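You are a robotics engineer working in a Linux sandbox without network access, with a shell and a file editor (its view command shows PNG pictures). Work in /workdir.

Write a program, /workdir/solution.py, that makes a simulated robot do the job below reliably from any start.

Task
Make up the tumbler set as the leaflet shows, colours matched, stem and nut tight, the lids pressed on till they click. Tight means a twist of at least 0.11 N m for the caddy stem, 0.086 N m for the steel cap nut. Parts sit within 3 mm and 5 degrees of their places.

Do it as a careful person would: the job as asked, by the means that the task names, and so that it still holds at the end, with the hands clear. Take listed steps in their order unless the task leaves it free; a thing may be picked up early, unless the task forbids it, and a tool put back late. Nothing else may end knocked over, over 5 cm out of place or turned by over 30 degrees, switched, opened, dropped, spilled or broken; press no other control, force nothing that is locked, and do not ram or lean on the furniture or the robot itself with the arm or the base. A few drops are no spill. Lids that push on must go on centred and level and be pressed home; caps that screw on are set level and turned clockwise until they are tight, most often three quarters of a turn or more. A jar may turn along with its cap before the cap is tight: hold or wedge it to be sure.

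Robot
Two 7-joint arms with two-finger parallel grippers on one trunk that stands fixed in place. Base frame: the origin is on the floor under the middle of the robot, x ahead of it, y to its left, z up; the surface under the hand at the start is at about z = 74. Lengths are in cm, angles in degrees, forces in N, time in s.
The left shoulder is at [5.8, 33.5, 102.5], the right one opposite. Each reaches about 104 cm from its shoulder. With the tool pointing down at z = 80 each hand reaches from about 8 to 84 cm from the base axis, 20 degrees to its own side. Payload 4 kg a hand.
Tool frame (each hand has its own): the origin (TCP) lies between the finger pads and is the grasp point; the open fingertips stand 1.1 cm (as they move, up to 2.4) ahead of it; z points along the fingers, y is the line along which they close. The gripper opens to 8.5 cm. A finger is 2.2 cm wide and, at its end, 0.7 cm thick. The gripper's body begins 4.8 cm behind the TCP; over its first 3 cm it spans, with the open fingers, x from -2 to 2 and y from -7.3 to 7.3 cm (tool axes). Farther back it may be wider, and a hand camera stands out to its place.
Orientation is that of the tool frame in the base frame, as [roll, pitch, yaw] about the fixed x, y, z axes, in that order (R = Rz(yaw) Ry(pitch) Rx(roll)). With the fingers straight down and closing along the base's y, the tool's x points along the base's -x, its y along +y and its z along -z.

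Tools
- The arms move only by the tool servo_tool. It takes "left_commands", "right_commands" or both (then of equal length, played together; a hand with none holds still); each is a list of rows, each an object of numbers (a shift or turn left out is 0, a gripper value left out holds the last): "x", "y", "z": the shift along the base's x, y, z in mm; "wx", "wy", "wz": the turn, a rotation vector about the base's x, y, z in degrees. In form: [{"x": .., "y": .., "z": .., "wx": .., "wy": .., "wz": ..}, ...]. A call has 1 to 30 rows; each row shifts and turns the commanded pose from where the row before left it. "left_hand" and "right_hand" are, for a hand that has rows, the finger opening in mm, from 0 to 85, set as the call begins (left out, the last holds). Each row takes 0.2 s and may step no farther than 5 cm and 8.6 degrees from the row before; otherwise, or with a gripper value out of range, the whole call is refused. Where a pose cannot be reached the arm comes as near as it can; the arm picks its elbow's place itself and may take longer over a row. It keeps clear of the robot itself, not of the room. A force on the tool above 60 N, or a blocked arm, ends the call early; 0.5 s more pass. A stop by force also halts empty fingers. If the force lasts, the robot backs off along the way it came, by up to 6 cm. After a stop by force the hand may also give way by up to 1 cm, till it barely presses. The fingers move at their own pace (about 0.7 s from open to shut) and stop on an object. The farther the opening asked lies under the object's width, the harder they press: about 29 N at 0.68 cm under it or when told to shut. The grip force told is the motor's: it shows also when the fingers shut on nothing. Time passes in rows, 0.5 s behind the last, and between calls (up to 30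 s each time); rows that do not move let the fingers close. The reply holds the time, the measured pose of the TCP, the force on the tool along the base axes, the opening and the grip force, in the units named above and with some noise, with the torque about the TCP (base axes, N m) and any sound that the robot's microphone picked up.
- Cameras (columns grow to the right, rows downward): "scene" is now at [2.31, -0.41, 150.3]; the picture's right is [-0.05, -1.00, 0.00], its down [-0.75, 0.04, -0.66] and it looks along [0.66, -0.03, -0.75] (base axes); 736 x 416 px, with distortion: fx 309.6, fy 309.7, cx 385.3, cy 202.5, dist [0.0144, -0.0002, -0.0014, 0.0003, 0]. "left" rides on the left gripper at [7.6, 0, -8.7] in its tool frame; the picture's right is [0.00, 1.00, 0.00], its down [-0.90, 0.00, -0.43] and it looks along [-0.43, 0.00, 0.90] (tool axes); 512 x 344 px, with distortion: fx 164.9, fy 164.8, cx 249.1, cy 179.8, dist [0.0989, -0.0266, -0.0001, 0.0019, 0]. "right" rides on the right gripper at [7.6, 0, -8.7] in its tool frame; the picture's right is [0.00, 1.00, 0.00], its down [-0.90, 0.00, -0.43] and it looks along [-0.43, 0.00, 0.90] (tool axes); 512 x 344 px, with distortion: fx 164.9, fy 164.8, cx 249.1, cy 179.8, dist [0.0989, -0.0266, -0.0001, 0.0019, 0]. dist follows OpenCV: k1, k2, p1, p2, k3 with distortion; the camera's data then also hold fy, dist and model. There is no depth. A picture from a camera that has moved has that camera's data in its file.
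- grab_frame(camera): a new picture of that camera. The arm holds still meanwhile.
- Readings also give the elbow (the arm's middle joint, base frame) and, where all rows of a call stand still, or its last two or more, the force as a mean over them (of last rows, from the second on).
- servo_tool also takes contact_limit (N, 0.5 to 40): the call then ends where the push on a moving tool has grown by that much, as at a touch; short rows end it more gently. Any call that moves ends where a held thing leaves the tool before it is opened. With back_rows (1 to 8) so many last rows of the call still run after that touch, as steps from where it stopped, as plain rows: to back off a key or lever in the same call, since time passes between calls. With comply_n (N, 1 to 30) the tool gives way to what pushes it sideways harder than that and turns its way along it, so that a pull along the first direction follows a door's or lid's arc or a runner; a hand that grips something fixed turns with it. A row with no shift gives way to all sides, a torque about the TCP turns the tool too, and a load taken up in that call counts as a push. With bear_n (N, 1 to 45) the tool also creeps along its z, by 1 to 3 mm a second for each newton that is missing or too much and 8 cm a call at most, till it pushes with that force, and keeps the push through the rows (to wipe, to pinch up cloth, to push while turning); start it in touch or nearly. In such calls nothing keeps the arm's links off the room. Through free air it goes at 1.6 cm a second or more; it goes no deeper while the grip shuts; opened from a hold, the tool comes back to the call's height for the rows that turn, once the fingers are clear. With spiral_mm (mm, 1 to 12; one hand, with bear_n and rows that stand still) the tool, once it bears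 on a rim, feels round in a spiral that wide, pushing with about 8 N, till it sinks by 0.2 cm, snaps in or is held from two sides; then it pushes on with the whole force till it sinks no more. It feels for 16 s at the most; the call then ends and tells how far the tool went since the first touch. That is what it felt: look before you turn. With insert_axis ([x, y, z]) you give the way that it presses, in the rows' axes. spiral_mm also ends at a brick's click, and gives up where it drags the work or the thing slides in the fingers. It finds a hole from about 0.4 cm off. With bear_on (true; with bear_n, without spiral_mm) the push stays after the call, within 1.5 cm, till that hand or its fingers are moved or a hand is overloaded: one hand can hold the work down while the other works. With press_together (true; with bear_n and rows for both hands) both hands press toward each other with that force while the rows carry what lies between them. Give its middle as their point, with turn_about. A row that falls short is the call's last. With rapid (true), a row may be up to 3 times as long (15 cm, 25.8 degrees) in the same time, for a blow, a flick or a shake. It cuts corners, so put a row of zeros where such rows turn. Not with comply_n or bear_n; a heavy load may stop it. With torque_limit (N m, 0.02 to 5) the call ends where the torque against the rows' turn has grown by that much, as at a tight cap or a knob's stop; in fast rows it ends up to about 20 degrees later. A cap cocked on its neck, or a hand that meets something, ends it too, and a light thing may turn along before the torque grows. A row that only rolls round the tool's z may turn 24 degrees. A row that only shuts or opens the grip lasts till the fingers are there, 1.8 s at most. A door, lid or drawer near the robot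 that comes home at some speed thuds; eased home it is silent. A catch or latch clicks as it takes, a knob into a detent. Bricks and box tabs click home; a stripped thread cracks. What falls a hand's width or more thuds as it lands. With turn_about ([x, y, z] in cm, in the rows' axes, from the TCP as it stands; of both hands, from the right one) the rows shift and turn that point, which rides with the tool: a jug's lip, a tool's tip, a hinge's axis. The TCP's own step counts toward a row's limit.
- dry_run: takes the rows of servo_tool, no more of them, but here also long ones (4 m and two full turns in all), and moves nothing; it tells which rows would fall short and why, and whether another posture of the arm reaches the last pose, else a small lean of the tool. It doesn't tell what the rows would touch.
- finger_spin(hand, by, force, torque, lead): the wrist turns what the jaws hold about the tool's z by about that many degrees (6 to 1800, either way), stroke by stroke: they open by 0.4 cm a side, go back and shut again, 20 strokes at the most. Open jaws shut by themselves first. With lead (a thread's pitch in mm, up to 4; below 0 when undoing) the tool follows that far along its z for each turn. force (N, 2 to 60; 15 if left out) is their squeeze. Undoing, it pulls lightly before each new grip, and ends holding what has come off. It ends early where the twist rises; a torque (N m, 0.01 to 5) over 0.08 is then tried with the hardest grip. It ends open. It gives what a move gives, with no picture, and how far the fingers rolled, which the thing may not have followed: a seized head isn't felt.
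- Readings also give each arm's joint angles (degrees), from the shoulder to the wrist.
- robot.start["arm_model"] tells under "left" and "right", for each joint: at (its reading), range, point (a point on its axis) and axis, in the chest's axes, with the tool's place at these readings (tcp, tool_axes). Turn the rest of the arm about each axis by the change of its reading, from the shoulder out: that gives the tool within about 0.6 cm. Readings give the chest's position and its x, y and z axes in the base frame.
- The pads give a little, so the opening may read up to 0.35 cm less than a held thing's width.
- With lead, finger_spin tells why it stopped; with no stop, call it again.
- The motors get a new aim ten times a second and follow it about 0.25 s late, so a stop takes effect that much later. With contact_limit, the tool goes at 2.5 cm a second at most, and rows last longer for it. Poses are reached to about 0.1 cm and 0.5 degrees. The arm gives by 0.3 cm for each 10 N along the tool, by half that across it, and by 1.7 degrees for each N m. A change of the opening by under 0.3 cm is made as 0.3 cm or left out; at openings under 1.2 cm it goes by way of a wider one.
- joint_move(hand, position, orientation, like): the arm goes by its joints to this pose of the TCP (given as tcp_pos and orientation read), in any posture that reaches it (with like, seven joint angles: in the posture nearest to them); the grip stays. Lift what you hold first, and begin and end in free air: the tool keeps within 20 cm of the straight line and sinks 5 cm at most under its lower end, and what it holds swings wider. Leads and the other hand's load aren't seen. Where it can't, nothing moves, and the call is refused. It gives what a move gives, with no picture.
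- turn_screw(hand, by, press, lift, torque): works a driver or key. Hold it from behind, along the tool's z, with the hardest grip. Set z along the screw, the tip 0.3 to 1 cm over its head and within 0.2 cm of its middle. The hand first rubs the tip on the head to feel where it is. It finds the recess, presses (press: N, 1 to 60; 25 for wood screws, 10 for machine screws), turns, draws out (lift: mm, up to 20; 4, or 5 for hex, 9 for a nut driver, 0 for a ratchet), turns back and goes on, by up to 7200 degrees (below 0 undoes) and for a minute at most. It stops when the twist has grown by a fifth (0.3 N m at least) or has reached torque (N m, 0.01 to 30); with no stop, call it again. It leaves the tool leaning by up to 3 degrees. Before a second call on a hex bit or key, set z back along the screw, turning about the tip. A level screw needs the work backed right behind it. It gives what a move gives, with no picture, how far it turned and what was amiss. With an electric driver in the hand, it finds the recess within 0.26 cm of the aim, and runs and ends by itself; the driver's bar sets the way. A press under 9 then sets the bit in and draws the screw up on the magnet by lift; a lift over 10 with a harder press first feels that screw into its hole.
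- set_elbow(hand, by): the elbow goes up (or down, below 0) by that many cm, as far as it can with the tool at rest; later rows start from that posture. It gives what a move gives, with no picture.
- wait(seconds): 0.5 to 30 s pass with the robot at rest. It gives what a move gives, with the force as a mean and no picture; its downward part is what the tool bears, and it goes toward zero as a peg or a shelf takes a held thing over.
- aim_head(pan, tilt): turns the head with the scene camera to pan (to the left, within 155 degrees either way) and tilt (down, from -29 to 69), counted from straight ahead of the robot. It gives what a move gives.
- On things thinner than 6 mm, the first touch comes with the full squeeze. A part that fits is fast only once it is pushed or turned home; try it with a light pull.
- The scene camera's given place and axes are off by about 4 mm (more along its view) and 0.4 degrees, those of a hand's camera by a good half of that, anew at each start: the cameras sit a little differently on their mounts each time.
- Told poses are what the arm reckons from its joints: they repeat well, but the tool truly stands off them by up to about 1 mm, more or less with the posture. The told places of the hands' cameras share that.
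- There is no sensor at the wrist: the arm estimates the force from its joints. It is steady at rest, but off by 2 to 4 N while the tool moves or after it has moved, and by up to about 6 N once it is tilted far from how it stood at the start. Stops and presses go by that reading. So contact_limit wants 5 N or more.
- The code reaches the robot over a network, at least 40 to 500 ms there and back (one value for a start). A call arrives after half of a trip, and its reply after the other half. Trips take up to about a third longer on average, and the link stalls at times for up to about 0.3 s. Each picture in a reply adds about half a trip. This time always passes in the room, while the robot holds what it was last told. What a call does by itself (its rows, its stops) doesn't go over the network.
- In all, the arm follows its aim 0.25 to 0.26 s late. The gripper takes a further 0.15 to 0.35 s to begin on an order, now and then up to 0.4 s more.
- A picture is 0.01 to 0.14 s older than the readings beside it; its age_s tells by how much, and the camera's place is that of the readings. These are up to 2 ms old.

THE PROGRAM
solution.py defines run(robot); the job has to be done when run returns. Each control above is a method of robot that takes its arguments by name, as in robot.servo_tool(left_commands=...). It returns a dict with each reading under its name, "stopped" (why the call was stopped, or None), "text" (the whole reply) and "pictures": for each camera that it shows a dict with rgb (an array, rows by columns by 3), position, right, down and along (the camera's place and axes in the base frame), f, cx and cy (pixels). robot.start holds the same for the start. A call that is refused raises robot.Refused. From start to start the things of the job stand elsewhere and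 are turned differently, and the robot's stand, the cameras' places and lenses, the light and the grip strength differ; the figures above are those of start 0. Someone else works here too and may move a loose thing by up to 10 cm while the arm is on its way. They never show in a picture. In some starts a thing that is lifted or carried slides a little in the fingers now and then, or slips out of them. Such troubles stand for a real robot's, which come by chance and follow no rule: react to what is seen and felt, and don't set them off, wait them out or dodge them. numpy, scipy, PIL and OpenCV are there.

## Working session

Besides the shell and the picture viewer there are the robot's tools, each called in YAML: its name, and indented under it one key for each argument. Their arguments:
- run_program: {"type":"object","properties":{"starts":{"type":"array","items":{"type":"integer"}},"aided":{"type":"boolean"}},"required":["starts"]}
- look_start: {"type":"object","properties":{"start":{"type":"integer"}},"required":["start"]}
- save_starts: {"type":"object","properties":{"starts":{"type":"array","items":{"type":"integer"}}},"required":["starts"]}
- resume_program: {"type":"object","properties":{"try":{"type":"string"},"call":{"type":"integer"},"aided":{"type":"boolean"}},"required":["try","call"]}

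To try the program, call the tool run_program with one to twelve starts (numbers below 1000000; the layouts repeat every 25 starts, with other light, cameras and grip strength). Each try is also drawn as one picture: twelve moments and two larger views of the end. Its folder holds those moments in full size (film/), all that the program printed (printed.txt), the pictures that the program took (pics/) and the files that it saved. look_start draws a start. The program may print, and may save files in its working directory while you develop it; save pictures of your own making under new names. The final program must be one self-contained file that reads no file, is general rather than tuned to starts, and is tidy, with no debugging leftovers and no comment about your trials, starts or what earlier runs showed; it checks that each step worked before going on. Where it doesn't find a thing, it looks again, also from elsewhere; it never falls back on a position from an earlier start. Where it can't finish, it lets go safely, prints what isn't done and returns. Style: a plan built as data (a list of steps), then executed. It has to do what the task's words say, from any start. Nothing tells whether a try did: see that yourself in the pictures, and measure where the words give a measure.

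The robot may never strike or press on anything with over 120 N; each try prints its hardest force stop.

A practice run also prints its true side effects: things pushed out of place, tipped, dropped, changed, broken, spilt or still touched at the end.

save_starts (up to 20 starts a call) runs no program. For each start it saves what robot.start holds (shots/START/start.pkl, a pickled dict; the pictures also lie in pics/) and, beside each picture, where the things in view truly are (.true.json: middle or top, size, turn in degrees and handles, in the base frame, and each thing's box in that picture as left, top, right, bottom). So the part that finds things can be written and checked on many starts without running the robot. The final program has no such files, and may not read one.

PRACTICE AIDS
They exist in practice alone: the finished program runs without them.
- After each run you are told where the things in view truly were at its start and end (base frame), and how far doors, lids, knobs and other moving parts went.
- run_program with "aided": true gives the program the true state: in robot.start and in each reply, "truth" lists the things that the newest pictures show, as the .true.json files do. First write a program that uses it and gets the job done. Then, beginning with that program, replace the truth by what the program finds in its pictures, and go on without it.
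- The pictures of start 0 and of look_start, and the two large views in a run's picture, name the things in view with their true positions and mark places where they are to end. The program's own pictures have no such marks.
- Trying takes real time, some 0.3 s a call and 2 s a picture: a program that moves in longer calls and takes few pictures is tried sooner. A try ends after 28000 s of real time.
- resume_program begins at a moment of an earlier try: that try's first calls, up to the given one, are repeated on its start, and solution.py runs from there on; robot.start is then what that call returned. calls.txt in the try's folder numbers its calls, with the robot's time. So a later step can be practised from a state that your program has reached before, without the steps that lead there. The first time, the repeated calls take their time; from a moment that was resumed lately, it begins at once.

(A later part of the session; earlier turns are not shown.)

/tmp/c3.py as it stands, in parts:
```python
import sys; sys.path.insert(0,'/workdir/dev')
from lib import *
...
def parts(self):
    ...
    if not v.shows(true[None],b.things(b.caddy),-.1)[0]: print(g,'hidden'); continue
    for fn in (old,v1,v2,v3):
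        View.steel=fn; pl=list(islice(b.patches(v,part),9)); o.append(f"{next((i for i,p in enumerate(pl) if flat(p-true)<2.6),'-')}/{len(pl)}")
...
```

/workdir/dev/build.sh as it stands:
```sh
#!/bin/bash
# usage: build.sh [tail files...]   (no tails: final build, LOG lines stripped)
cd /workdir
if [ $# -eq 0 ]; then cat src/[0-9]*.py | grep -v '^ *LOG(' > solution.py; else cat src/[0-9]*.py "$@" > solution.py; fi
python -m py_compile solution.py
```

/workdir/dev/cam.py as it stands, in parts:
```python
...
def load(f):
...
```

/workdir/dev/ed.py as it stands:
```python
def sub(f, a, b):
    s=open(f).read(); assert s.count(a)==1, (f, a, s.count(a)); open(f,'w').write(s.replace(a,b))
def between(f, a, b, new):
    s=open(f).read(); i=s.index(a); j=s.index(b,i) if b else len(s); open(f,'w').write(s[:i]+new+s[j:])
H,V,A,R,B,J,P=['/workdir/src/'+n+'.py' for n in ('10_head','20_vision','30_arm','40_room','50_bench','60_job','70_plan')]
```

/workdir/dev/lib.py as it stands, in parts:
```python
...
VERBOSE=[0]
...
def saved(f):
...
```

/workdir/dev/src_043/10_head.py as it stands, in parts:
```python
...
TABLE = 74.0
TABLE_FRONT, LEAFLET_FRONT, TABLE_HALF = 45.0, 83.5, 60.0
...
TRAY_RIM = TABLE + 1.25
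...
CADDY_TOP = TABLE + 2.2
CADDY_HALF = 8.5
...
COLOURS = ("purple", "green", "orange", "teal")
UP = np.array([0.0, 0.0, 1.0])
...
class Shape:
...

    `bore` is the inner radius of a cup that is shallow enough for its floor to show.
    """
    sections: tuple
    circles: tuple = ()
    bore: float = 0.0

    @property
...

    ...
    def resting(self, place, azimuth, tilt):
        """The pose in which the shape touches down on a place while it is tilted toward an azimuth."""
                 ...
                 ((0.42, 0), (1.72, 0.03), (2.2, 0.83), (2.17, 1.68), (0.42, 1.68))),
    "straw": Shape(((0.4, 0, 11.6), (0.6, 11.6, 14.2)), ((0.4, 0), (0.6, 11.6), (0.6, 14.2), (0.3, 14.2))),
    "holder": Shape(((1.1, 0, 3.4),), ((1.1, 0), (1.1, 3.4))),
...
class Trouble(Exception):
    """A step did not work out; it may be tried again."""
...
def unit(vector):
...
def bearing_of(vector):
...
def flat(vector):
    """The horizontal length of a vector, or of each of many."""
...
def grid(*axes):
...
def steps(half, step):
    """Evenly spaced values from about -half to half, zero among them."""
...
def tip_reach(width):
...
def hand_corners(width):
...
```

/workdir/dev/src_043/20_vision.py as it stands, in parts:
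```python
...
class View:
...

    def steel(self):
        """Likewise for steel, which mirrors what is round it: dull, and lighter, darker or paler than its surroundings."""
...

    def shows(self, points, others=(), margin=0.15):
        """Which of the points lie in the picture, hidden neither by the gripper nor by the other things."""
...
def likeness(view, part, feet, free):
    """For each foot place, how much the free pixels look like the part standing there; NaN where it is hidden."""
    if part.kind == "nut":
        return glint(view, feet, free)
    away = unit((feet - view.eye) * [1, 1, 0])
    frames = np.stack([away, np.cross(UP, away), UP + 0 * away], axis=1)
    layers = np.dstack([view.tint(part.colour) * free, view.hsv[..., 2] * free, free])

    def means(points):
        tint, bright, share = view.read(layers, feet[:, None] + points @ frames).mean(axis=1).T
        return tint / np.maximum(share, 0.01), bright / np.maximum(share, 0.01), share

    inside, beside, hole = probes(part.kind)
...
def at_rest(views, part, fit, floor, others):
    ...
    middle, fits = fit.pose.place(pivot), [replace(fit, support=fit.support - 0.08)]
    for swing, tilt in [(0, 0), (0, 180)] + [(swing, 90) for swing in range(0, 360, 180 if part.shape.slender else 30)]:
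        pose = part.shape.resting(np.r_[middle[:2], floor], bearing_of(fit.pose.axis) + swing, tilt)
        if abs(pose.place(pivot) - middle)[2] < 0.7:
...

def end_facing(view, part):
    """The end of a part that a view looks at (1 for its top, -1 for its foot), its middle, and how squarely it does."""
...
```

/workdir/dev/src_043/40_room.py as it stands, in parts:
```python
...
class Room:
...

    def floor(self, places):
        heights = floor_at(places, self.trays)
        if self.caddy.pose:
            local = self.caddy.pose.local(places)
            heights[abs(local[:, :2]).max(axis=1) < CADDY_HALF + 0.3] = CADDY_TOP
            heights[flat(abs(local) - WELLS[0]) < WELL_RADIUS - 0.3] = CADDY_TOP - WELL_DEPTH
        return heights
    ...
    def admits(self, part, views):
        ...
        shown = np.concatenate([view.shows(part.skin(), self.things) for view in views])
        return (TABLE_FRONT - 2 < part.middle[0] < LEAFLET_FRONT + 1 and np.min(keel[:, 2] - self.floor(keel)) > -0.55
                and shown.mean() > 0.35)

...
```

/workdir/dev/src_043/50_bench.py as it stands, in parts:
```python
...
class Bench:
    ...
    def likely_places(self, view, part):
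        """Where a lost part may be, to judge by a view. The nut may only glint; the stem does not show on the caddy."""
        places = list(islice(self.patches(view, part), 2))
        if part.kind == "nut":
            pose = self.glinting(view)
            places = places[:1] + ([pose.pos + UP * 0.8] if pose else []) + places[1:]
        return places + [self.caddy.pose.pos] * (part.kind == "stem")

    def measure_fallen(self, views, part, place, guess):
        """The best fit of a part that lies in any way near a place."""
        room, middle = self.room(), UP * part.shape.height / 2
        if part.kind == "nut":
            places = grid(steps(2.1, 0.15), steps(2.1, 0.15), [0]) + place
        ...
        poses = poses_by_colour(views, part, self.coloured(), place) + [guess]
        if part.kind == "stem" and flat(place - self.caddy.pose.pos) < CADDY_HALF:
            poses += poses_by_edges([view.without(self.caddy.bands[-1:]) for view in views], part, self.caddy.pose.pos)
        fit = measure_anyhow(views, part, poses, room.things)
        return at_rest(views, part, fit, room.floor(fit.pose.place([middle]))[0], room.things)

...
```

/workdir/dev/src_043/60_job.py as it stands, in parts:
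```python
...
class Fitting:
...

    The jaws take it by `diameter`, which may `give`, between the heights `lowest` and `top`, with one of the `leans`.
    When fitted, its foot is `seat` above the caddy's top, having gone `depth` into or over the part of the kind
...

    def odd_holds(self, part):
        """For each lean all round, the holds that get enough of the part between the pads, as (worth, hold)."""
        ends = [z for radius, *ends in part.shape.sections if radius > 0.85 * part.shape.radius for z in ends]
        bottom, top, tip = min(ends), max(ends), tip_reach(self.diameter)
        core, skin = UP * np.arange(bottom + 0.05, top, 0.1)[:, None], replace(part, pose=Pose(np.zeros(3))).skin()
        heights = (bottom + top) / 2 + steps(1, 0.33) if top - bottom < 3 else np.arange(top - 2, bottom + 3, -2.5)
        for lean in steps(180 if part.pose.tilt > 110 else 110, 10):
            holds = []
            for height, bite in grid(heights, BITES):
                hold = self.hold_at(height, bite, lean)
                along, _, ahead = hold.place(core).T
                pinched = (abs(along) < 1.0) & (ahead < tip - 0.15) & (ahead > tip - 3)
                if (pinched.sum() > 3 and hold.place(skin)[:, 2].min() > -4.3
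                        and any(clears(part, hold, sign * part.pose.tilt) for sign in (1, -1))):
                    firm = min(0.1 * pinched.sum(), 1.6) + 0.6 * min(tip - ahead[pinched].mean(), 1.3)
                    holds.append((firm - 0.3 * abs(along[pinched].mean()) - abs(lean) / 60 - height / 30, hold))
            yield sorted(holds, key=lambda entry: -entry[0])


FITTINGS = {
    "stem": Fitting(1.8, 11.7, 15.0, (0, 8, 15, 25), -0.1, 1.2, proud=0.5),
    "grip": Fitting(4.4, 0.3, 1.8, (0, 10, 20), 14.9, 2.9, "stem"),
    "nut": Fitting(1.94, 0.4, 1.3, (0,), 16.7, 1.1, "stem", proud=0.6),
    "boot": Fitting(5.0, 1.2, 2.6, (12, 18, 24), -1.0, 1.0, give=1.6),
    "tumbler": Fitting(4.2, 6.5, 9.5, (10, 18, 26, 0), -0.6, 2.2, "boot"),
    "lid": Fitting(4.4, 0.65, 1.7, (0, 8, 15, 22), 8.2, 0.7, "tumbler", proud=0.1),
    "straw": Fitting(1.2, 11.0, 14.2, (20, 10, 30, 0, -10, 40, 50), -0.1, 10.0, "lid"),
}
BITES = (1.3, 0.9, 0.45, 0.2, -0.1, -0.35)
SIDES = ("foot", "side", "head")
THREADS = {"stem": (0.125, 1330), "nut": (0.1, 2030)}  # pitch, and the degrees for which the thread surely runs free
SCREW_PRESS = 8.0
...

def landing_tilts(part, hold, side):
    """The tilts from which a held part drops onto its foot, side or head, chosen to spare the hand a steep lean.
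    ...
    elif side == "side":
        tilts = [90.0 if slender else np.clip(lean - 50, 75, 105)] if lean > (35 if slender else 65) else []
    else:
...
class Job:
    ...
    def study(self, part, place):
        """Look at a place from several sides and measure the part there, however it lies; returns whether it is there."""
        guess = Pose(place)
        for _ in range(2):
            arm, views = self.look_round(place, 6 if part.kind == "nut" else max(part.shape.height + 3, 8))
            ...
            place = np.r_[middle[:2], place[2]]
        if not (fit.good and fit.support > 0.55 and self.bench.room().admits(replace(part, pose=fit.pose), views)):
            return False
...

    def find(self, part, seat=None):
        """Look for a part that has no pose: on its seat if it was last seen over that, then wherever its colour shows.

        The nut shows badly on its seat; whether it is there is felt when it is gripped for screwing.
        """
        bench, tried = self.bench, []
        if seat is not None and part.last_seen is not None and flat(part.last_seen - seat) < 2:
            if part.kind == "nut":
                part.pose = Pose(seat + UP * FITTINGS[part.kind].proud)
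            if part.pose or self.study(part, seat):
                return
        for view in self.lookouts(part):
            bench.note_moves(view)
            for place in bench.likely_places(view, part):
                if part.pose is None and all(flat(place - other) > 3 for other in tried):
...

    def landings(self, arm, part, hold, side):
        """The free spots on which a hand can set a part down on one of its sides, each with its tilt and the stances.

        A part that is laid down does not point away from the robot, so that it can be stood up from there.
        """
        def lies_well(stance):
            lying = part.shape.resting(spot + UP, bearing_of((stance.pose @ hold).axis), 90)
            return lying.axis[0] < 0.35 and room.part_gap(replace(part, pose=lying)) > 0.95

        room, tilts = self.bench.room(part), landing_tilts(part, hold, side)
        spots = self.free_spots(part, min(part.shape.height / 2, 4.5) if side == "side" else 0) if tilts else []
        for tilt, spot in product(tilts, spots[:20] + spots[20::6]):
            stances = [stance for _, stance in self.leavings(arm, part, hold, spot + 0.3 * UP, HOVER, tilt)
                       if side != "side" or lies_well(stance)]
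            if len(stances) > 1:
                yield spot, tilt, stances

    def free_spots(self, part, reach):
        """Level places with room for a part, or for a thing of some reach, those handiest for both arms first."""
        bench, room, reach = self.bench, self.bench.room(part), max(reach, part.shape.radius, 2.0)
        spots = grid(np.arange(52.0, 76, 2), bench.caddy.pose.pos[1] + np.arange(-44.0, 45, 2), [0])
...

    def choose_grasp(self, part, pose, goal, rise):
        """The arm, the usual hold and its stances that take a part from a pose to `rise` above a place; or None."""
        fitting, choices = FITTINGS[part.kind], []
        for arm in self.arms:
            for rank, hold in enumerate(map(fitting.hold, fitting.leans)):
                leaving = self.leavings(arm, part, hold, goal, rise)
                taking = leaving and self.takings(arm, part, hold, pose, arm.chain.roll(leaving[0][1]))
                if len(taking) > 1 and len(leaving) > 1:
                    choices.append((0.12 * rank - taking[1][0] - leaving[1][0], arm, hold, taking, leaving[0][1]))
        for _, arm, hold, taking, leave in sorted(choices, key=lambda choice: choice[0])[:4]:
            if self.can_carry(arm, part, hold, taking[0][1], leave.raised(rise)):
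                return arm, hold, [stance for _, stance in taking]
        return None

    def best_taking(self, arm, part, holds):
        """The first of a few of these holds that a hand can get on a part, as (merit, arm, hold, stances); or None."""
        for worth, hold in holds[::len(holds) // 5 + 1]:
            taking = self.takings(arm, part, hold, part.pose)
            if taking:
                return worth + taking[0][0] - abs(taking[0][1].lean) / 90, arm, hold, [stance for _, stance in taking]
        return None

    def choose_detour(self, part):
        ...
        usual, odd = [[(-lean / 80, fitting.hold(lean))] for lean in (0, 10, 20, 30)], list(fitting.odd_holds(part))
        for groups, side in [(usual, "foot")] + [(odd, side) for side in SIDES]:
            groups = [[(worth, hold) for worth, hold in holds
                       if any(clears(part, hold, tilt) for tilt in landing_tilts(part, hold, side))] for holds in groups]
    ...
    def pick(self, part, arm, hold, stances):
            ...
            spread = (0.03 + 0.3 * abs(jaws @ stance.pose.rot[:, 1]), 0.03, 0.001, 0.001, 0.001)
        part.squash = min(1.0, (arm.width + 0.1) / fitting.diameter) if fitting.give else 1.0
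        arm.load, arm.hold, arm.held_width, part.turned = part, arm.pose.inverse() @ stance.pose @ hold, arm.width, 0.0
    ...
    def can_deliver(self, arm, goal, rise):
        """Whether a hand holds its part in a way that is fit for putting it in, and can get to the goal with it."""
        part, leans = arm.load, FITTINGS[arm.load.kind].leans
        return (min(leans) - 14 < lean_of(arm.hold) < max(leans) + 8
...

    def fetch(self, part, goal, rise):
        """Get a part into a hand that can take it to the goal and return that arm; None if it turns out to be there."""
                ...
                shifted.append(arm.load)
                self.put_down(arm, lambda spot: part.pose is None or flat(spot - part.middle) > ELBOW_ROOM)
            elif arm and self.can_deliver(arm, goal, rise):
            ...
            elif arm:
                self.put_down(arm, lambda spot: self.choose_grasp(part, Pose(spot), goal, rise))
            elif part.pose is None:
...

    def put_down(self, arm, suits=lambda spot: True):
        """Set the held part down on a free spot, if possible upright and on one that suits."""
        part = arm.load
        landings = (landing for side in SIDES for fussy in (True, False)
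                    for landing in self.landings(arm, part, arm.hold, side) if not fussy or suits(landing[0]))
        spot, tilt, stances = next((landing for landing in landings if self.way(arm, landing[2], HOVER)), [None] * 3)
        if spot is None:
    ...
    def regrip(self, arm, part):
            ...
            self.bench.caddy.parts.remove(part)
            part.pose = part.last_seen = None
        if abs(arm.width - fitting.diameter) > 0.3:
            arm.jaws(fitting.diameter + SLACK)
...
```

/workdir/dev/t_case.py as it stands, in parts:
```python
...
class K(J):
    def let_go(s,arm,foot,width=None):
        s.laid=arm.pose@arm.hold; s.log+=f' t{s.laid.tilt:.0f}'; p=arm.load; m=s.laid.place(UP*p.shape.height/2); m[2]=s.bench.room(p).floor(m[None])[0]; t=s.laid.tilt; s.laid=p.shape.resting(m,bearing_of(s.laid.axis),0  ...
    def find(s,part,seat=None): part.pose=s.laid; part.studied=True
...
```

```bash
cd /workdir; export OMP_NUM_THREADS=1; cat > /tmp/ed1.py <<'E'
import sys; sys.path.insert(0,'/workdir/dev')
from ed import *
between(V,'    def steel(self):','    def shows(self','''    def contrasts(self):
        """For each dull pixel, by what share it is lighter, and by how much it is paler, than its surroundings."""
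        vivid, bright = (np.clip(100 * self.hsv[..., channel], 0, 255).astype(np.uint8) for channel in (1, 2))
        usual_vivid, usual_bright = (cv2.medianBlur(layer, 31).astype(np.float32) for layer in (vivid, bright))
        return (vivid < 45) * (bright - usual_bright) / (usual_bright + 10), (vivid < 45) * (usual_vivid - vivid) / 100

    def highlights(self):
        """For each pixel, from 0 to 1, how white it shines."""
        return np.clip(self.contrasts()[0] / 0.2 - 0.6, 0, 1) * (self.hsv[..., 1] < 0.3)

    def steel(self):
        """Likewise for steel, which mirrors what is round it: it stands out in any way, mostly near a highlight."""
        lighter, paler = self.contrasts()
        near_highlight = cv2.dilate(self.highlights(), np.ones((9, 9)))
        return np.clip(np.maximum(abs(lighter), paler) / 0.12 - 1, 0, 1) * (0.6 + 0.4 * near_highlight)

''')
sub(V,'''def end_facing(view, part):''','''def straw_poses(views, straw, place, others):
    """A few poses of a straw near a place: its white tip is found first, then the ways in which a tube runs from it."""
    tips = grid(steps(13, 0.3), steps(13, 0.3), np.arange(TABLE + 0.5, TABLE + 17, 0.3)) + place * [1, 1, 0]
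    whites = [cv2.GaussianBlur(view.highlights() * view.on_table() * view.unexplained(others), (0, 0), 2.5) for view in views]
    tip = tips[sum(view.read(white, tips) for view, white in zip(views, whites)).argmax()]
    length = np.mean(straw.shape.sections[-1][1:])
    axes = unit(np.random.default_rng(0).normal(size=(30000, 3)))
    axes = axes[(axes[:, 2] > -0.4) & (tip[2] - length * axes[:, 2] > TABLE - 0.2)]
    tubes, scores = tip - axes[:, None] * np.arange(2, length, 0.7)[:, None], np.zeros(len(axes))
    for view in views:
        across, bare = unit(np.cross(axes, view.eye - tip))[:, None] * 0.3, view.without(others)
        left, right = view.project(tubes + across), view.project(tubes - across)
        scores += sum(bare.edge_strength(side, unit(left - right)) for side in (left, right)).mean(axis=1)
    poses = []
    for _ in range(3):
        axis = axes[scores.argmax()]
        poses.append(Pose(tip - length * axis, frames_along(axis)))
        scores[axes @ axis > 0.99] = 0
    return poses


def end_facing(view, part):''')
sub(V,'''    for swing, tilt in [(0, 0), (0, 180)] + [(swing, 90) for swing in range(0, 360, 180 if part.shape.slender else 30)]:
''','''    lying = [(swing, part.shape.lying) for swing in range(0, 360, 180 if part.shape.slender else 30)]
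    for swing, tilt in [(0, 0), (0, 180)] + lying:
''')
sub(H,'''    `bore` is the inner radius of a cup that is shallow enough for its floor to show.
    """
    sections: tuple
    circles: tuple = ()
    bore: float = 0.0
''','''    `bore` is the inner radius of a cup that is shallow enough for its floor to show; `lying` is its tilt on its side.
    """
    sections: tuple
    circles: tuple = ()
    bore: float = 0.0
    lying: float = 90.0
''')
sub(H,'''(0.6, 14.2), (0.3, 14.2))),''','''(0.6, 14.2), (0.3, 14.2)), lying=89.0),''')
sub(R,'''    def floor(self, places):
        heights = floor_at(places, self.trays)
        if self.caddy.pose:
            local = self.caddy.pose.local(places)
            heights[abs(local[:, :2]).max(axis=1) < CADDY_HALF + 0.3] = CADDY_TOP
''','''    def floor(self, places, margin=0.3):
        """The height of the surface under each place, with the caddy taken to be wider by a margin."""
        heights = floor_at(places, self.trays)
        if self.caddy.pose:
            local = self.caddy.pose.local(places)
            heights[abs(local[:, :2]).max(axis=1) < CADDY_HALF + margin] = CADDY_TOP
''')
sub(R,'''        return (TABLE_FRONT - 2 < part.middle[0] < LEAFLET_FRONT + 1 and np.min(keel[:, 2] - self.floor(keel)) > -0.55
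                and shown.mean() > 0.35)''','''        sunk = np.max(self.floor(keel, -0.6) - keel[:, 2])
        return TABLE_FRONT - 2 < part.middle[0] < LEAFLET_FRONT + 1 and sunk < 0.55 and shown.mean() > 0.35''')
between(B,'''        if part.kind == "nut":
            places = grid(''','''        if part.kind == "stem" and flat''','''        if part.kind == "nut":
            places = grid(steps(2.1, 0.15), steps(2.1, 0.15), [0]) + place
            if place[2] < CADDY_TOP + 5:
                places[:, 2] = room.floor(places, 0.0)
            return measure_nut(views, part, places, room.things)
        if part.kind == "straw":
            poses = straw_poses(views, part, place, self.things(self.caddy))
        else:
            poses = poses_by_colour(views, part, self.coloured(), place) + [guess]
''')
sub(B,'room.floor(fit.pose.place([middle]))[0]','room.floor(fit.pose.place([middle]), 0.0)[0]')
E
python /tmp/ed1.py; cd runs; sed -i 's/for fn in (old,v1,v2,v3)/for fn in (old,)/' /tmp/c3.py; python /tmp/c3.py | grep -v hidden | awk '{printf "%s ", $NF}'; cat > /tmp/s3.py <<'E'
import sys; sys.path.insert(0,'/workdir/dev')
from lib import *
VERBOSE[0]=1
for ns,pl in (((1018,1022,1025),(54,-10.8)),((1029,1032,1036),(57.4,-13.7)),((1040,1043,1047),(61.6,-17.6)),((1074,1078,1082),(44.8,-16.8))):
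    vs=[saved('043_start11/v%d.pkl'%n) for n in ns]; b=vs[0][1]['bench']; vs=[v for v,_ in vs]; p=b.lost()[0]; t=time.time(); pl=np.r_[pl,75.25]
    f=b.measure_fallen(vs,p,pl,Pose(pl)); print('=>',f.pose.place(UP*7.1),f.pose.axis,round(f.support,2),b.room().admits(replace(p,pose=f.pose),vs),round(time.time()-t,1))
E
python /tmp/s3.py
```

```text
['0/2'] ['0/2'] ['0/1'] ['0/3'] ['-/1'] ['1/8'] ['0/4'] ['0/4'] ['0/3'] ['0/1'] ['0/1'] ['0/3'] ['2/6'] ['0/3'] ['-/1'] ['0/3'] ['0/3'] ['0/3'] ['0/1'] ['-/0'] ['0/5']    any [ 57.43 -13.71  75.18] [-0.73  0.68  0.06] 0.55 365
   any [ 57.43 -13.71  75.18] [-0.73  0.68  0.06] 0.55 366
   any [58.86 -7.58 75.34] [-0.98 -0.17  0.07] 0.43 90
=> [ 57.39 -13.71  75.12] [-0.74  0.67  0.02] 0.49 True 1.3
   any [ 57.41 -13.68  75.07] [-0.73  0.68  0.06] 0.61 340
   any [ 57.61 -13.49  75.56] [-0.76  0.65 -0.02] 0.62 343
   any [56.23 -9.12 76.53] [-0.93  0.18 -0.33] 0.5 265
=> [ 57.61 -13.49  75.56] [-0.76  0.65 -0.02] 0.62 True 1.1
   any [ 57.49 -13.58  75.31] [-0.75  0.66  0.03] 0.59 376
   any [ 57.46 -13.53  74.87] [-0.75  0.65  0.12] 0.61 382
   any [ 57.46 -13.53  74.88] [-0.75  0.65  0.12] 0.6 382
=> [ 57.62 -13.38  75.12] [-0.76  0.65  0.02] 0.57 True 1.3
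   any [ 57.58 -13.47  74.95] [-0.76  0.65  0.08] 0.61 369
   any [ 57.52 -13.54  75.07] [-0.75  0.66  0.07] 0.63 367
   any [ 57.25 -13.83  76.08] [-0.7   0.71 -0.09] 0.56 371
=> [ 57.52 -13.54  75.07] [-0.75  0.66  0.07] 0.63 True 1.3
```

```bash
cd /workdir; export OMP_NUM_THREADS=1; cat > /tmp/ed2.py <<'E'
import sys; sys.path.insert(0,'/workdir/dev')
from ed import *
between(J,'    def odd_holds(self, part):','FITTINGS = {','''    def odd_holds(self, part):
        """For each lean and height, the holds that get enough of the part between the pads, as (worth, hold)."""
        ends = [z for radius, *ends in part.shape.sections if radius > part.shape.radius - 0.25 for z in ends]
        bottom, top, tip = min(ends), max(ends), tip_reach(self.diameter)
        core, skin = UP * np.arange(bottom + 0.05, top, 0.1)[:, None], replace(part, pose=Pose(np.zeros(3))).skin()
        levels = [(bottom + top) / 2 + steps(1, 0.33)] if top - bottom < 3 else np.arange(top - 1.8, 1.5, -2.7)[:, None]
        for lean, heights in product(steps(180 if part.pose.tilt > 110 else 130, 10), levels):
            holds = []
            for height, bite in grid(heights, BITES):
                hold = self.hold_at(height, bite, lean)
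                along, _, ahead = hold.place(core).T
                pinched = (abs(along) < 1.0) & (ahead < tip - 0.15) & (ahead > tip - 3)
                if (pinched.sum() > 3 and hold.place(skin)[:, 2].min() > -4.3
                        and any(clears(part, hold, sign * part.pose.tilt) for sign in (1, -1))):
                    firm = min(0.1 * pinched.sum(), 1.6) + 0.6 * min(tip - ahead[pinched].mean(), 1.3)
                    holds.append((firm - 0.3 * abs(along[pinched].mean()) - abs(lean) / 60
                                  - abs(height - (bottom + top) / 2) / 15, hold))
            yield sorted(holds, key=lambda entry: -entry[0])

    def serves(self, hold):
        """Whether a hold is fit for putting the part in: it leans about as usual and leaves the foot free."""
        lowest = hold.local(hand_corners(self.diameter)[:8])[:, 2].min()
        return min(self.leans) - 14 < lean_of(hold) < max(self.leans) + 8 and lowest > min(self.lowest, self.depth) - 0.3


''')
sub(J,'''(20, 10, 30, 0, -10, 40, 50), -0.1, 10.0, "lid"),''','''(20, 10, 30, 0, -10, 40, 55), -0.1, 10.0, "lid", give=0.4),''')
sub(J,'''    The jaws take it by `diameter`, which may `give`, between''','''    The jaws take it by `diameter`, or by up to `give` less, between''')
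sub(J,'''/ fitting.diameter) if fitting.give else 1.0''','''/ fitting.diameter) if part.kind == "boot" else 1.0''')
sub(J,'''SIDES = ("foot", "side", "head")
''','')
sub(J,'''def landing_tilts(part, hold, side):''','''def resting_sides(part):
    """The sides on which a part may be set down, the most useful first."""
    return ("side", "foot") if part.kind == "straw" else ("foot", "side", "head")


def landing_tilts(part, hold, side):''')
sub(J,'''        tilts = [90.0 if slender else np.clip''','''        tilts = [part.shape.lying if slender else np.clip''')
sub(J,'''for side in SIDES for fussy''','''for side in resting_sides(part) for fussy''')
between(J,'    def choose_grasp(self','    def best_taking','''    def choose_grasp(self, part, pose, goal, rise):
        """The arm, the hold and its stances that take a part from a pose straight to `rise` above a place; or None.

        It is a usual hold, unless the part is slender and has fallen over.
        """
        fitting, choices = FITTINGS[part.kind], []
        holds = [(-0.12 * rank, fitting.hold(lean)) for rank, lean in enumerate(fitting.leans)]
        if part.shape.slender and pose.tilt > 20:
            holds += [(worth - 3, hold) for group in fitting.odd_holds(replace(part, pose=pose))
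                      for worth, hold in group[:2] if fitting.serves(hold)]
        for arm, (worth, hold) in product(self.arms, holds):
            leaving = self.takings(arm, part, hold, pose) and self.leavings(arm, part, hold, goal, rise)
            taking = leaving and self.takings(arm, part, hold, pose, arm.chain.roll(leaving[0][1]))
            if len(taking) > 1 and len(leaving) > 1:
                choices.append((worth + taking[1][0] + leaving[1][0], arm, hold, taking, leaving[0][1]))
        for _, arm, hold, taking, leave in sorted(choices, key=lambda choice: -choice[0])[:4]:
            if self.can_carry(arm, part, hold, taking[0][1], leave.raised(rise)):
                return arm, hold, [stance for _, stance in taking]
        return None

''')
sub(J,'''        for worth, hold in holds[::len(holds) // 5 + 1]:''','''        for worth, hold in holds[::len(holds) // 6 + 1]:''')
sub(J,'''        for groups, side in [(usual, "foot")] + [(odd, side) for side in SIDES]:
''','''        for groups, side in [(groups, side) for side in resting_sides(part) for groups in (usual, odd)]:
''')
between(J,'''        part, leans = arm.load, FITTINGS[arm.load.kind].leans''','    def fetch(','''        return (FITTINGS[arm.load.kind].serves(arm.hold)
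                and self.way(arm, [stance for _, stance in self.leavings(arm, arm.load, arm.hold, goal, rise)], rise))

''')
between(J,'''        guess = Pose(place)
        for _ in range(2):''','''        if not (fit.good and fit.support''','''        guess, height = Pose(place), 6 if part.kind == "nut" else part.shape.height + 3
        for _ in range(2):
            arm, views = self.look_round(place, max(height, 8 - 2 * (part.kind == "nut")))
            if not views:
                return False
            fit = self.bench.measure_fallen(views, part, place, guess)
            found = replace(part, pose=fit.pose)
            LOG("study", part.name, place, found.middle, fit.pose.axis, round(fit.support, 2), fit.points, len(views), low=True)
            if not fit.good or flat(found.middle - place) < 3.5 and part.kind != "straw":
                break
            guess, place = fit.pose, np.r_[found.middle[:2], place[2]]
            height = found.skin()[:, 2].max() + 4 - place[2]
''')
sub(J,'''        guess, height = Pose(place), 6 if part.kind == "nut" else part.shape.height + 3
        for _ in range(2):
            arm, views = self.look_round(place, max(height, 8 - 2 * (part.kind == "nut")))
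''','''        guess, height = Pose(place), part.shape.height + 3
        for _ in range(2):
            arm, views = self.look_round(place, max(height, 6 if part.colour == "steel" else 8))
''')
sub(J,'''self.bench.room().admits(replace(part, pose=fit.pose), views)''','''self.bench.room().admits(found, views)''')
between(J,'''    def find(self, part, seat=None):''','''        for view in self.lookouts(part):''','''    def find(self, part, seat=None):
        """Look for a part that has no pose: on its seat if it was last seen over that, then wherever its colour shows.

        The nut may have stayed anywhere on the grip. It shows badly on its thread, but is felt there when it is gripped.
        """
        bench, tried = self.bench, []
        if seat is not None and part.last_seen is not None and part.last_seen[2] > seat[2]:
            apart = flat(part.last_seen - seat)
            if apart < (4 if part.kind == "nut" else 2) and self.study(part, seat):
                return
            if apart < 2 and part.kind == "nut":
                part.pose = Pose(seat + UP * FITTINGS[part.kind].proud)
                return
''')
sub(J,'''            part.pose = part.last_seen = None
''','''            part.pose, part.last_seen = None, self.bench.caddy.pose.pos
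''')
sub(B,'''            if place[2] < CADDY_TOP + 5:
                places[:, 2] = room.floor(places, 0.0)
''','''            if place[2] < CADDY_TOP + 5:
                places[:, 2] = room.floor(places, 0.0)
            else:
                places[flat(places - place) < 1.1] = place + UP * FITTINGS["nut"].proud
''')
between(B,'''        """Where a lost part may be, to judge by a view.''','''    def measure_fallen''','''        """Where a lost part may be, to judge by a view.

        The nut may only glint, or be hidden where it fell; the stem does not show on the caddy.
        """
        places = list(islice(self.patches(view, part), 2))
        if part.kind == "nut":
            pose = self.glinting(view)
            places[1:1] = [np.r_[place[:2], TRAY_RIM] for place in (pose and pose.pos, part.last_seen) if place is not None]
        return places + [self.caddy.pose.pos] * (part.kind == "stem")

''')
E
python /tmp/ed2.py; cat > /tmp/k2.py <<'E'
exec(open('/workdir/dev/t_case.py').read())
finish(*case('043_start21',761,'tumbler',[70.67,10,76.1],[-.07,-1,0]))
finish(*case('043_start23',565,'boot',[61.27,-3.66,77.7],[.9,.43,0]))
finish(*case('043_start11',1036,'straw',[57.55,-13.5,75.55],[-.75,.66,0]))
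finish(*case('043_start12',354,'nut',[58.4,-2.8,77.14],[0,0,1]))
job,p=case('043_start22',309,'nut',[0,0,0],[0,0,1]) if 0 else (None,None)
E
python /tmp/k2.py
```

```text
orange tumbler  pick l L-20b-0/266 lam-110 h2.0 * t75 ot:l-35/250 pick r L-20b0/70 lam70 h5.3 * t11 ot:r59/150 pick r L18b-0/210 lam18 h8.9 t0 ot:r18/220 cpu 19
green boot  pick l L-40b10/26 lam-130 h0.6 * t80 gb:l-50/250 pick l L-0b-10/250 lam-90 h1.3 * t28 gb:l-62/10 pick r L24b-0/320 lam24 h3.5 t0 gb:r24/310 cpu 19
straw  pick r L-0b-0/139 lam-90 h1.6 * t89 ss:r-1/180 pick r L-0b-0/180 lam-90 h7.0 * t89 ss:r-1/180 pick r L-0b-0/180 lam-90 h7.0 * t89 ss:r-1/180 pick r L-0b-0/180 lam-90 h7.0 * t89 ss:r-1/180 pick r L-0b-0/180 lam-90 h7.0 * t89 ss:r-1/180 pick r L-0b-0/180 lam-90 h7.0 * t89 ss:r-1/180 pick r L-0b-0/180 lam-90 h7.0 * t89 ss:r-1/180 [the straw does not get into a hand] cpu 43
nut  pick r L40b-0/280 lam40 h2.7 * t8 sn:r32/250 pick l L-0b-0/240 lam-0 h2.8 t0 sn:l0/330 cpu 21
```

```bash
cd /workdir; export OMP_NUM_THREADS=1; cat > /tmp/k3.py <<'E'
exec(open('/workdir/dev/t_case.py').read())
job,p=case('043_start11',1036,'straw',[57.55,-13.5,75.55],[-.75,.66,0]); fit=FITTINGS['straw']
p.pose=p.shape.resting(np.array([60,-26,74.6]),180,89); goal=job.seat('straw',3)
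for g in fit.odd_holds(p):
    if g and 0<lean_of(g[0][1])<75:
        for w,h in g: 
            st=Stance.holding(h,p.pose,0)
            print(round(lean_of(h)),(h.local(np.array([0,0,2.42]))).round(2),fit.serves(h),round(h.local(hand_corners(1.2)[:8])[:,2].min(),1),[len(job.takings(a,p,h,p.pose)) for a in job.arms],[len(job.leavings(a,p,h,goal,11.5)) for a in job.arms],[(round(a.chain.ease(st)),round(a.chain.roll(st))) for a in job.arms])
E
python /tmp/k3.py
```

```text
50 [ 0.27  0.   12.62] True 11.8 [1, 0] [12, 7] [(8, -106), (-4, -131)]
50 [0.27 0.   9.92] False 9.1 [1, 0] [10, 6] [(7, -102), (-4, -127)]
50 [0.27 0.   7.22] False 6.4 [1, 0] [7, 6] [(6, -97), (-3, -123)]
60 [ 0.09  0.   12.45] True 11.5 [1, 1] [9, 4] [(6, -92), (1, -112)]
60 [0.09 0.   9.75] False 8.8 [1, 1] [9, 4] [(4, -87), (4, -107)]
70 [ 0.09  0.   12.43] False 11.4 [1, 1] [8, 2] [(3, -77), (7, -89)]
70 [0.09 0.   9.73] False 8.7 [1, 1] [6, 2] [(1, -71), (9, -84)]
70 [0.09 0.   7.03] False 6.0 [0, 1] [6, 2] [(0, -63), (12, -78)]
70 [0.09 0.   4.33] False 3.3 [0, 1] [1, 1] [(-2, -53), (15, -73)]
70 [0.09 0.   1.63] False 0.6 [0, 1] [0, 0] [(-3, -51), (15, -68)]
```

```bash
cd /workdir; export OMP_NUM_THREADS=1; cat > /tmp/ed3.py <<'E'
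import sys; sys.path.insert(0,'/workdir/dev')
from ed import *
sub(J,'''            if len(taking) > 1 and len(leaving) > 1:
                choices.append((worth + taking[1][0] + leaving[1][0], arm, hold, taking, leaving[0][1]))
''','''            if len(taking) > (0 if fallen else 1) and len(leaving) > 1:
                choices.append((worth + taking[:2][-1][0] + leaving[1][0], arm, hold, taking, leaving[0][1]))
''')
sub(J,'''        fitting, choices = FITTINGS[part.kind], []
        holds = [(-0.12''','''        fitting, fallen, choices = FITTINGS[part.kind], part.shape.slender and pose.tilt > 20, []
        holds = [(-0.12''')
sub(J,'        if part.shape.slender and pose.tilt > 20:\n','        if fallen:\n')
sub(J,'BITES = (1.3, 0.9, 0.45, 0.2, -0.1, -0.35)','BITES = (1.3, 0.9, 0.45, 0.2, -0.1, -0.35, -0.6)')
E
python /tmp/ed3.py; sed -i 's/0 if t<62 else 90 if t<120/0 if t<62 else p.shape.lying if t<120/' dev/t_case.py dev/t_fallen.py; (python dev/t_fallen.py 3 straw 89 8 > /tmp/o1.txt 2>&1 &  python dev/t_fallen.py 12 straw 89 8 > /tmp/o2.txt 2>&1; wait); cat /tmp/o1.txt /tmp/o2.txt | cut -c1-230
```

```text
straw [ 56. -36.  75.] [ 1.  -0.2  0. ]  pick r L1b0/170 lam90 h7.0 * t89 ss:r1/40 pick r L-29b0/40 lam60 h13.7 t0 ss:r60/170 cpu 10
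straw [70. -6. 74.] [ 0.1 -1.   0. ]  pick r L-29b0/93 lam60 h11.0 * t89 ss:r-29/50 pick l L-29b0/50 lam60 h13.7 t0 ss:l60/90 cpu 12
straw [ 61. -26.  75.] [-0.3 -0.9  0. ]  pick r L-49b0/71 lam40 h14.7 t0 ss:r40/280 cpu 3
straw [56. 25. 75.] [-0.2  1.   0. ]  pick l L-49b0/279 lam40 h14.7 t0 ss:l40/140 cpu 4
straw [63. 28. 75.] [0.3 1.  0. ]  pick l L-49b0/254 lam40 h14.7 t0 ss:l40/160 cpu 5
straw [ 70. -25.  75.] [ 1.  -0.2  0. ]  pick r L1b0/167 lam90 h7.0 * t89 ss:r1/40 pick r L-29b0/40 lam60 h13.7 t0 ss:r60/270 cpu 9
straw [64. 32. 75.] [ 0.2 -1.   0. ]  pick l L-29b0/103 lam60 h13.7 t0 ss:l60/80 cpu 4
straw [ 69. -33.  75.] [-0.7  0.7  0. ]  pick l L-49b0/313 lam40 h14.7 t0 ss:l40/200 cpu 2
straw [61. 30. 75.] [-0.1  1.   0. ]  pick l L-49b0/273 lam40 h14.7 t0 ss:l40/160 cpu 4
straw [54. 12. 74.] [ 0.9 -0.3  0. ]  pick l L21b0/161 lam110 h6.1 * t89 ss:l21/310 pick l L1b0/310 lam90 h7.0 * t89 ss:l1/310 pick l L1b0/310 lam90 h7.0 * t89 ss:l1/310 pick l L1b0/310 lam90 h7.0 * t89 ss:l1/310 pick l L1b0/310 l
straw [65. 26. 75.] [-0.8  0.5  0. ]  pick l L1b0/327 lam90 h7.0 * t89 ss:l1/310 pick l L1b0/310 lam90 h7.0 * t89 ss:l1/310 pick l L1b0/310 lam90 h7.0 * t89 ss:l1/310 pick l L1b0/310 lam90 h7.0 * t89 ss:l1/310 pick l L1b0/310 lam9
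straw [ 68. -21.  75.] [0.7 0.7 0. ]  pick r L-1b-0/48 lam-90 h7.0 * t89 ss:r-1/160 pick r L-29b0/340 lam60 h13.7 t0 ss:r60/170 cpu 10
straw [ 56. -19.  75.] [ 0.9 -0.3  0. ]  pick r L-29b0/161 lam60 h13.7 t0 ss:r60/260 cpu 3
straw [73. -2. 74.] [ 0.3 -0.9  0. ]  pick l L-11b-0/288 lam-100 h6.6 * t89 ss:l-11/220 pick r L-29b0/40 lam60 h13.7 t0 ss:r60/170 cpu 10
straw [72. 22. 75.] [0.8 0.6 0. ]  pick l L1b0/217 lam90 h7.0 * t89 ss:l1/310 pick l L-29b0/310 lam60 h13.7 t0 ss:l60/190 cpu 9
straw [ 66. -30.  75.] [0.2 1.  0. ]  pick r L-29b0/256 lam60 h13.7 t0 ss:r60/280 cpu 4
```

```bash
cd /workdir; export OMP_NUM_THREADS=1; cat > /tmp/ed4.py <<'E'
import sys; sys.path.insert(0,'/workdir/dev')
from ed import *
between(J,'    def landings(self','    def free_spots','''    def landings(self, arm, part, hold, side):
        """The ways in which a hand can set a part down on one of its sides, as (free spot, tilt, stances).

        A part that is laid down does not point away from the robot, so that it can be stood up from there.
        """
        def lies_well(stance):
            lying = part.shape.resting(spot + UP, bearing_of((stance.pose @ hold).axis), 90)
            return lying.axis[0] < 0.35 and room.part_gap(replace(part, pose=lying)) > 0.95

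        room, tilts = self.bench.room(part), landing_tilts(part, hold, side)
        spots = self.free_spots(part, min(part.shape.height / 2, 4.5) if side == "side" else 0) if tilts else []
        for tilt, spot in product(tilts, spots[:20] + spots[20::6]):
            stances = [stance for _, stance in self.leavings(arm, part, hold, spot + 0.3 * UP, HOVER, tilt)
                       if side != "side" or lies_well(stance)]
            if side == "side" and part.shape.slender:
                yield from ((spot, tilt, [stance]) for stance in stances[::3])
            elif len(stances) > 1:
                yield spot, tilt, stances

''')
between(J,'    def put_down(self','''        spot, tilt, stances = next(''','''    def put_down(self, arm, suits=lambda pose: True):
        """Set the held part down on a free spot, if possible upright and in a pose that suits."""
        def suitable(spot, tilt, stances):
            azimuth = stances[0].azimuth
            return suits(part.shape.resting(spot, azimuth, tilt) if part.shape.slender else Pose(spot))

        part = arm.load
        landings = (landing for side in resting_sides(part) for fussy in (True, False)
                    for landing in islice(self.landings(arm, part, arm.hold, side), 40) if not fussy or suitable(*landing))
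''')
sub(J,'''            azimuth = stances[0].azimuth
            return suits(part.shape.resting(spot, azimuth, tilt) if part.shape.slender else Pose(spot))
''','''            return suits(part.shape.resting(spot, stances[0].azimuth, tilt) if part.shape.slender else Pose(spot))
''')
sub(J,'lambda spot: part.pose is None or flat(spot - part.middle) > ELBOW_ROOM','lambda pose: part.pose is None or flat(pose.pos - part.middle) > ELBOW_ROOM')
sub(J,'lambda spot: self.choose_grasp(part, Pose(spot), goal, rise)','lambda pose: self.choose_grasp(part, pose, goal, rise)')
E
python /tmp/ed4.py; (python dev/t_fallen.py 12 straw 89 4 > /tmp/o1.txt 2>&1; python /tmp/k2.py >> /tmp/o1.txt 2>&1 ) &  (python dev/t_fallen.py 17 straw 89 10 > /tmp/o2.txt 2>&1; python dev/t_fallen.py 5 stem 90 6 >> /tmp/o2.txt 2>&1); wait; cat /tmp/o1.txt /tmp/o2.txt | sed -E 's/ s[a-z]:[lr]-?[0-9]+\/[0-9]+//g; s/pick //g; s/b-?0\//\//g' | cut -c1-170
```

```text
straw [61. 30. 75.] [-0.1  1.   0. ]  l L-49/273 lam40 h14.7 t0 cpu 4
straw [54. 12. 74.] [ 0.9 -0.3  0. ]  l L21/161 lam110 h6.1 * t89 r L-29/40 lam60 h13.7 t0 cpu 11
straw [65. 26. 75.] [-0.8  0.5  0. ]  l L1/327 lam90 h7.0 * t89 r L-29/40 lam60 h13.7 t0 cpu 8
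straw [ 68. -21.  75.] [0.7 0.7 0. ]  r L-1/48 lam-90 h7.0 * t89 r L-29/340 lam60 h13.7 t0 cpu 8
orange tumbler  l L-20/266 lam-110 h2.0 * t75 ot:l-35/250 r L-20/70 lam70 h5.3 * t11 ot:r59/150 r L18/210 lam18 h8.9 t0 ot:r18/220 cpu 19
green boot  l L-40b10/26 lam-130 h0.6 * t80 gb:l-50/250 l L-0b-10/250 lam-90 h1.3 * t28 gb:l-62/10 r L24/320 lam24 h3.5 t0 gb:r24/310 cpu 19
straw  r L-0/139 lam-90 h1.6 * t89 l L-29/0 lam60 h13.7 t0 cpu 9
nut  r L40/280 lam40 h2.7 * t8 l L-0/240 lam-0 h2.8 t0 cpu 21
Traceback (most recent call last):
  File "/workdir/dev/t_fallen.py", line 11, in <module>
    f=Fake(n); f.scene=pic(f'/workdir/runs/005_start{n}/x_scene.pkl'); job=K(f); job.f=f; job.log=''; job.survey(); b=job.bench
                       ~~~^^^^^^^^^^^^^^^^^^^^^^^^^^^^^^^^^^^^^^^^^^^
  File "/workdir/dev/lib.py", line 10, in pic
    if f.endswith('.pkl'): return pickle.load(open(f,'rb'))
                                              ~~~~^^^^^^^^
FileNotFoundError: [Errno 2] No such file or directory: '/workdir/runs/005_start17/x_scene.pkl'
stem [ 59. -33.  75.] [1.  0.3 0. ]  r L-20b10/198 lam70 h8.7 * t0 ws:r70/160 l L-0/180 lam-0 h14.1 t0 ws:l0/170 cpu 8
stem [ 66. -32.  75.] [-0.9 -0.3  0. ]  r L-20/20 lam70 h8.5 * t0 ws:r70/250 r L15/200 lam15 h14.3 t0 ws:r15/220 cpu 6
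stem [73. 33. 75.] [-0.2 -1.   0. ]  l L-0b10/261 lam-90 h10.5 * t90 ws:l0/180 l L-20/360 lam70 h8.5 * t0 ws:l70/110 l L15/160 lam15 h14.3 t0 ws:l15/140 cpu 15
stem [57. 33. 75.] [0.4 0.9 0. ]  l L-20/248 lam70 h8.5 * t0 ws:l70/110 l L15/160 lam15 h14.3 t0 ws:l15/140 cpu 8
stem [ 58. -32.  75.] [-0.2  1.   0. ]  r L-20/280 lam70 h8.5 * t0 ws:r70/250 r L15/200 lam15 h14.3 t0 ws:r15/220 cpu 6
stem [ 51. -11.  74.] [ 0.9 -0.3  0. ]  l L-20/161 lam70 h3.1 * t90 ws:l-20/330 l L-20/330 lam70 h8.5 * t0 ws:l70/110 l L15/160 lam15 h14.3 t0 ws:l15/140 cpu 16
```

```bash
cd /workdir; export OMP_NUM_THREADS=1; cat /tmp/t3.py; cat > dev/e_slip2.py <<'E'
# dev only: lets chosen parts go once, at a random point of their real way; goes on after a failed straw
RND = [None]; VICTIMS = set(); DONE = set()
_sweep = Arm.sweep
def _dropping_sweep(arm, corners):
    part = arm.load
    if part is None or part.name not in VICTIMS or id(part) in DONE or len(corners[0].line_to(corners[-1], 2.5)) < 3: return _sweep(arm, corners)
    DONE.add(id(part))
    stances = [s for a, b in zip(corners, corners[1:]) for s in a.line_to(b, 2.5)]
    k = int(RND[0].integers(0, len(stances)))
    if k: _sweep(arm, [corners[0]] + stances[:k])
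    arm.play(stances[k:k + 2], **{arm.side + '_hand': min(85.0, 10 * FITTINGS[part.kind].diameter + 8)})
    part.pose = arm.pose @ arm.hold; arm.load = None
    LOG('DROP', part.name, part.middle, f'{k}/{len(stances)}', low=True)
    part.lose(); arm.stay(4)
    raise Trouble(f'the {part.name} slipped out (on purpose)')
Arm.sweep = _dropping_sweep
def play_steps(job, steps_):
    for step in steps_:
        if not carry_out(job, step):
            print('GAVE UP', step.aim)
            if step.arguments[:1] != ('straw',) or any(a.load for a in job.arms): return
            part = job.part_for(*step.arguments); part.pose = Pose(job.seat(*step.arguments)); job.bench.caddy.parts.append(part)
    print('END')
def run(robot):
    rnd = RND[0] = np.random.default_rng(SEED + int(100 * robot.start['left_tcp_pos'][0]))
    VICTIMS.update(pick_victims(rnd)); play_steps(Job(robot), make_plan())
E
cat > /tmp/t4.py <<'E'
SEED = 11; TRIES = 4
def pick_victims(rnd): return {'nut', 'straw', COLOURS[rnd.integers(4)] + ' lid'}
E
bash dev/build.sh dev/tail_run.py dev/e_slip2.py /tmp/t4.py
```

```text
SEED = 1; TRIES = 4
def pick_victims(rnd):
    names = ['stem'] * (rnd.random() < 0.6) + ['nut'] * (rnd.random() < 0.8) + ['grip'] * (rnd.random() < 0.25)
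    names += [f'{rnd.choice(COLOURS)} boot'] + [f'{c} tumbler' for c in rnd.permutation(COLOURS)[:2]]
    return {n: 1 for n in names}
```

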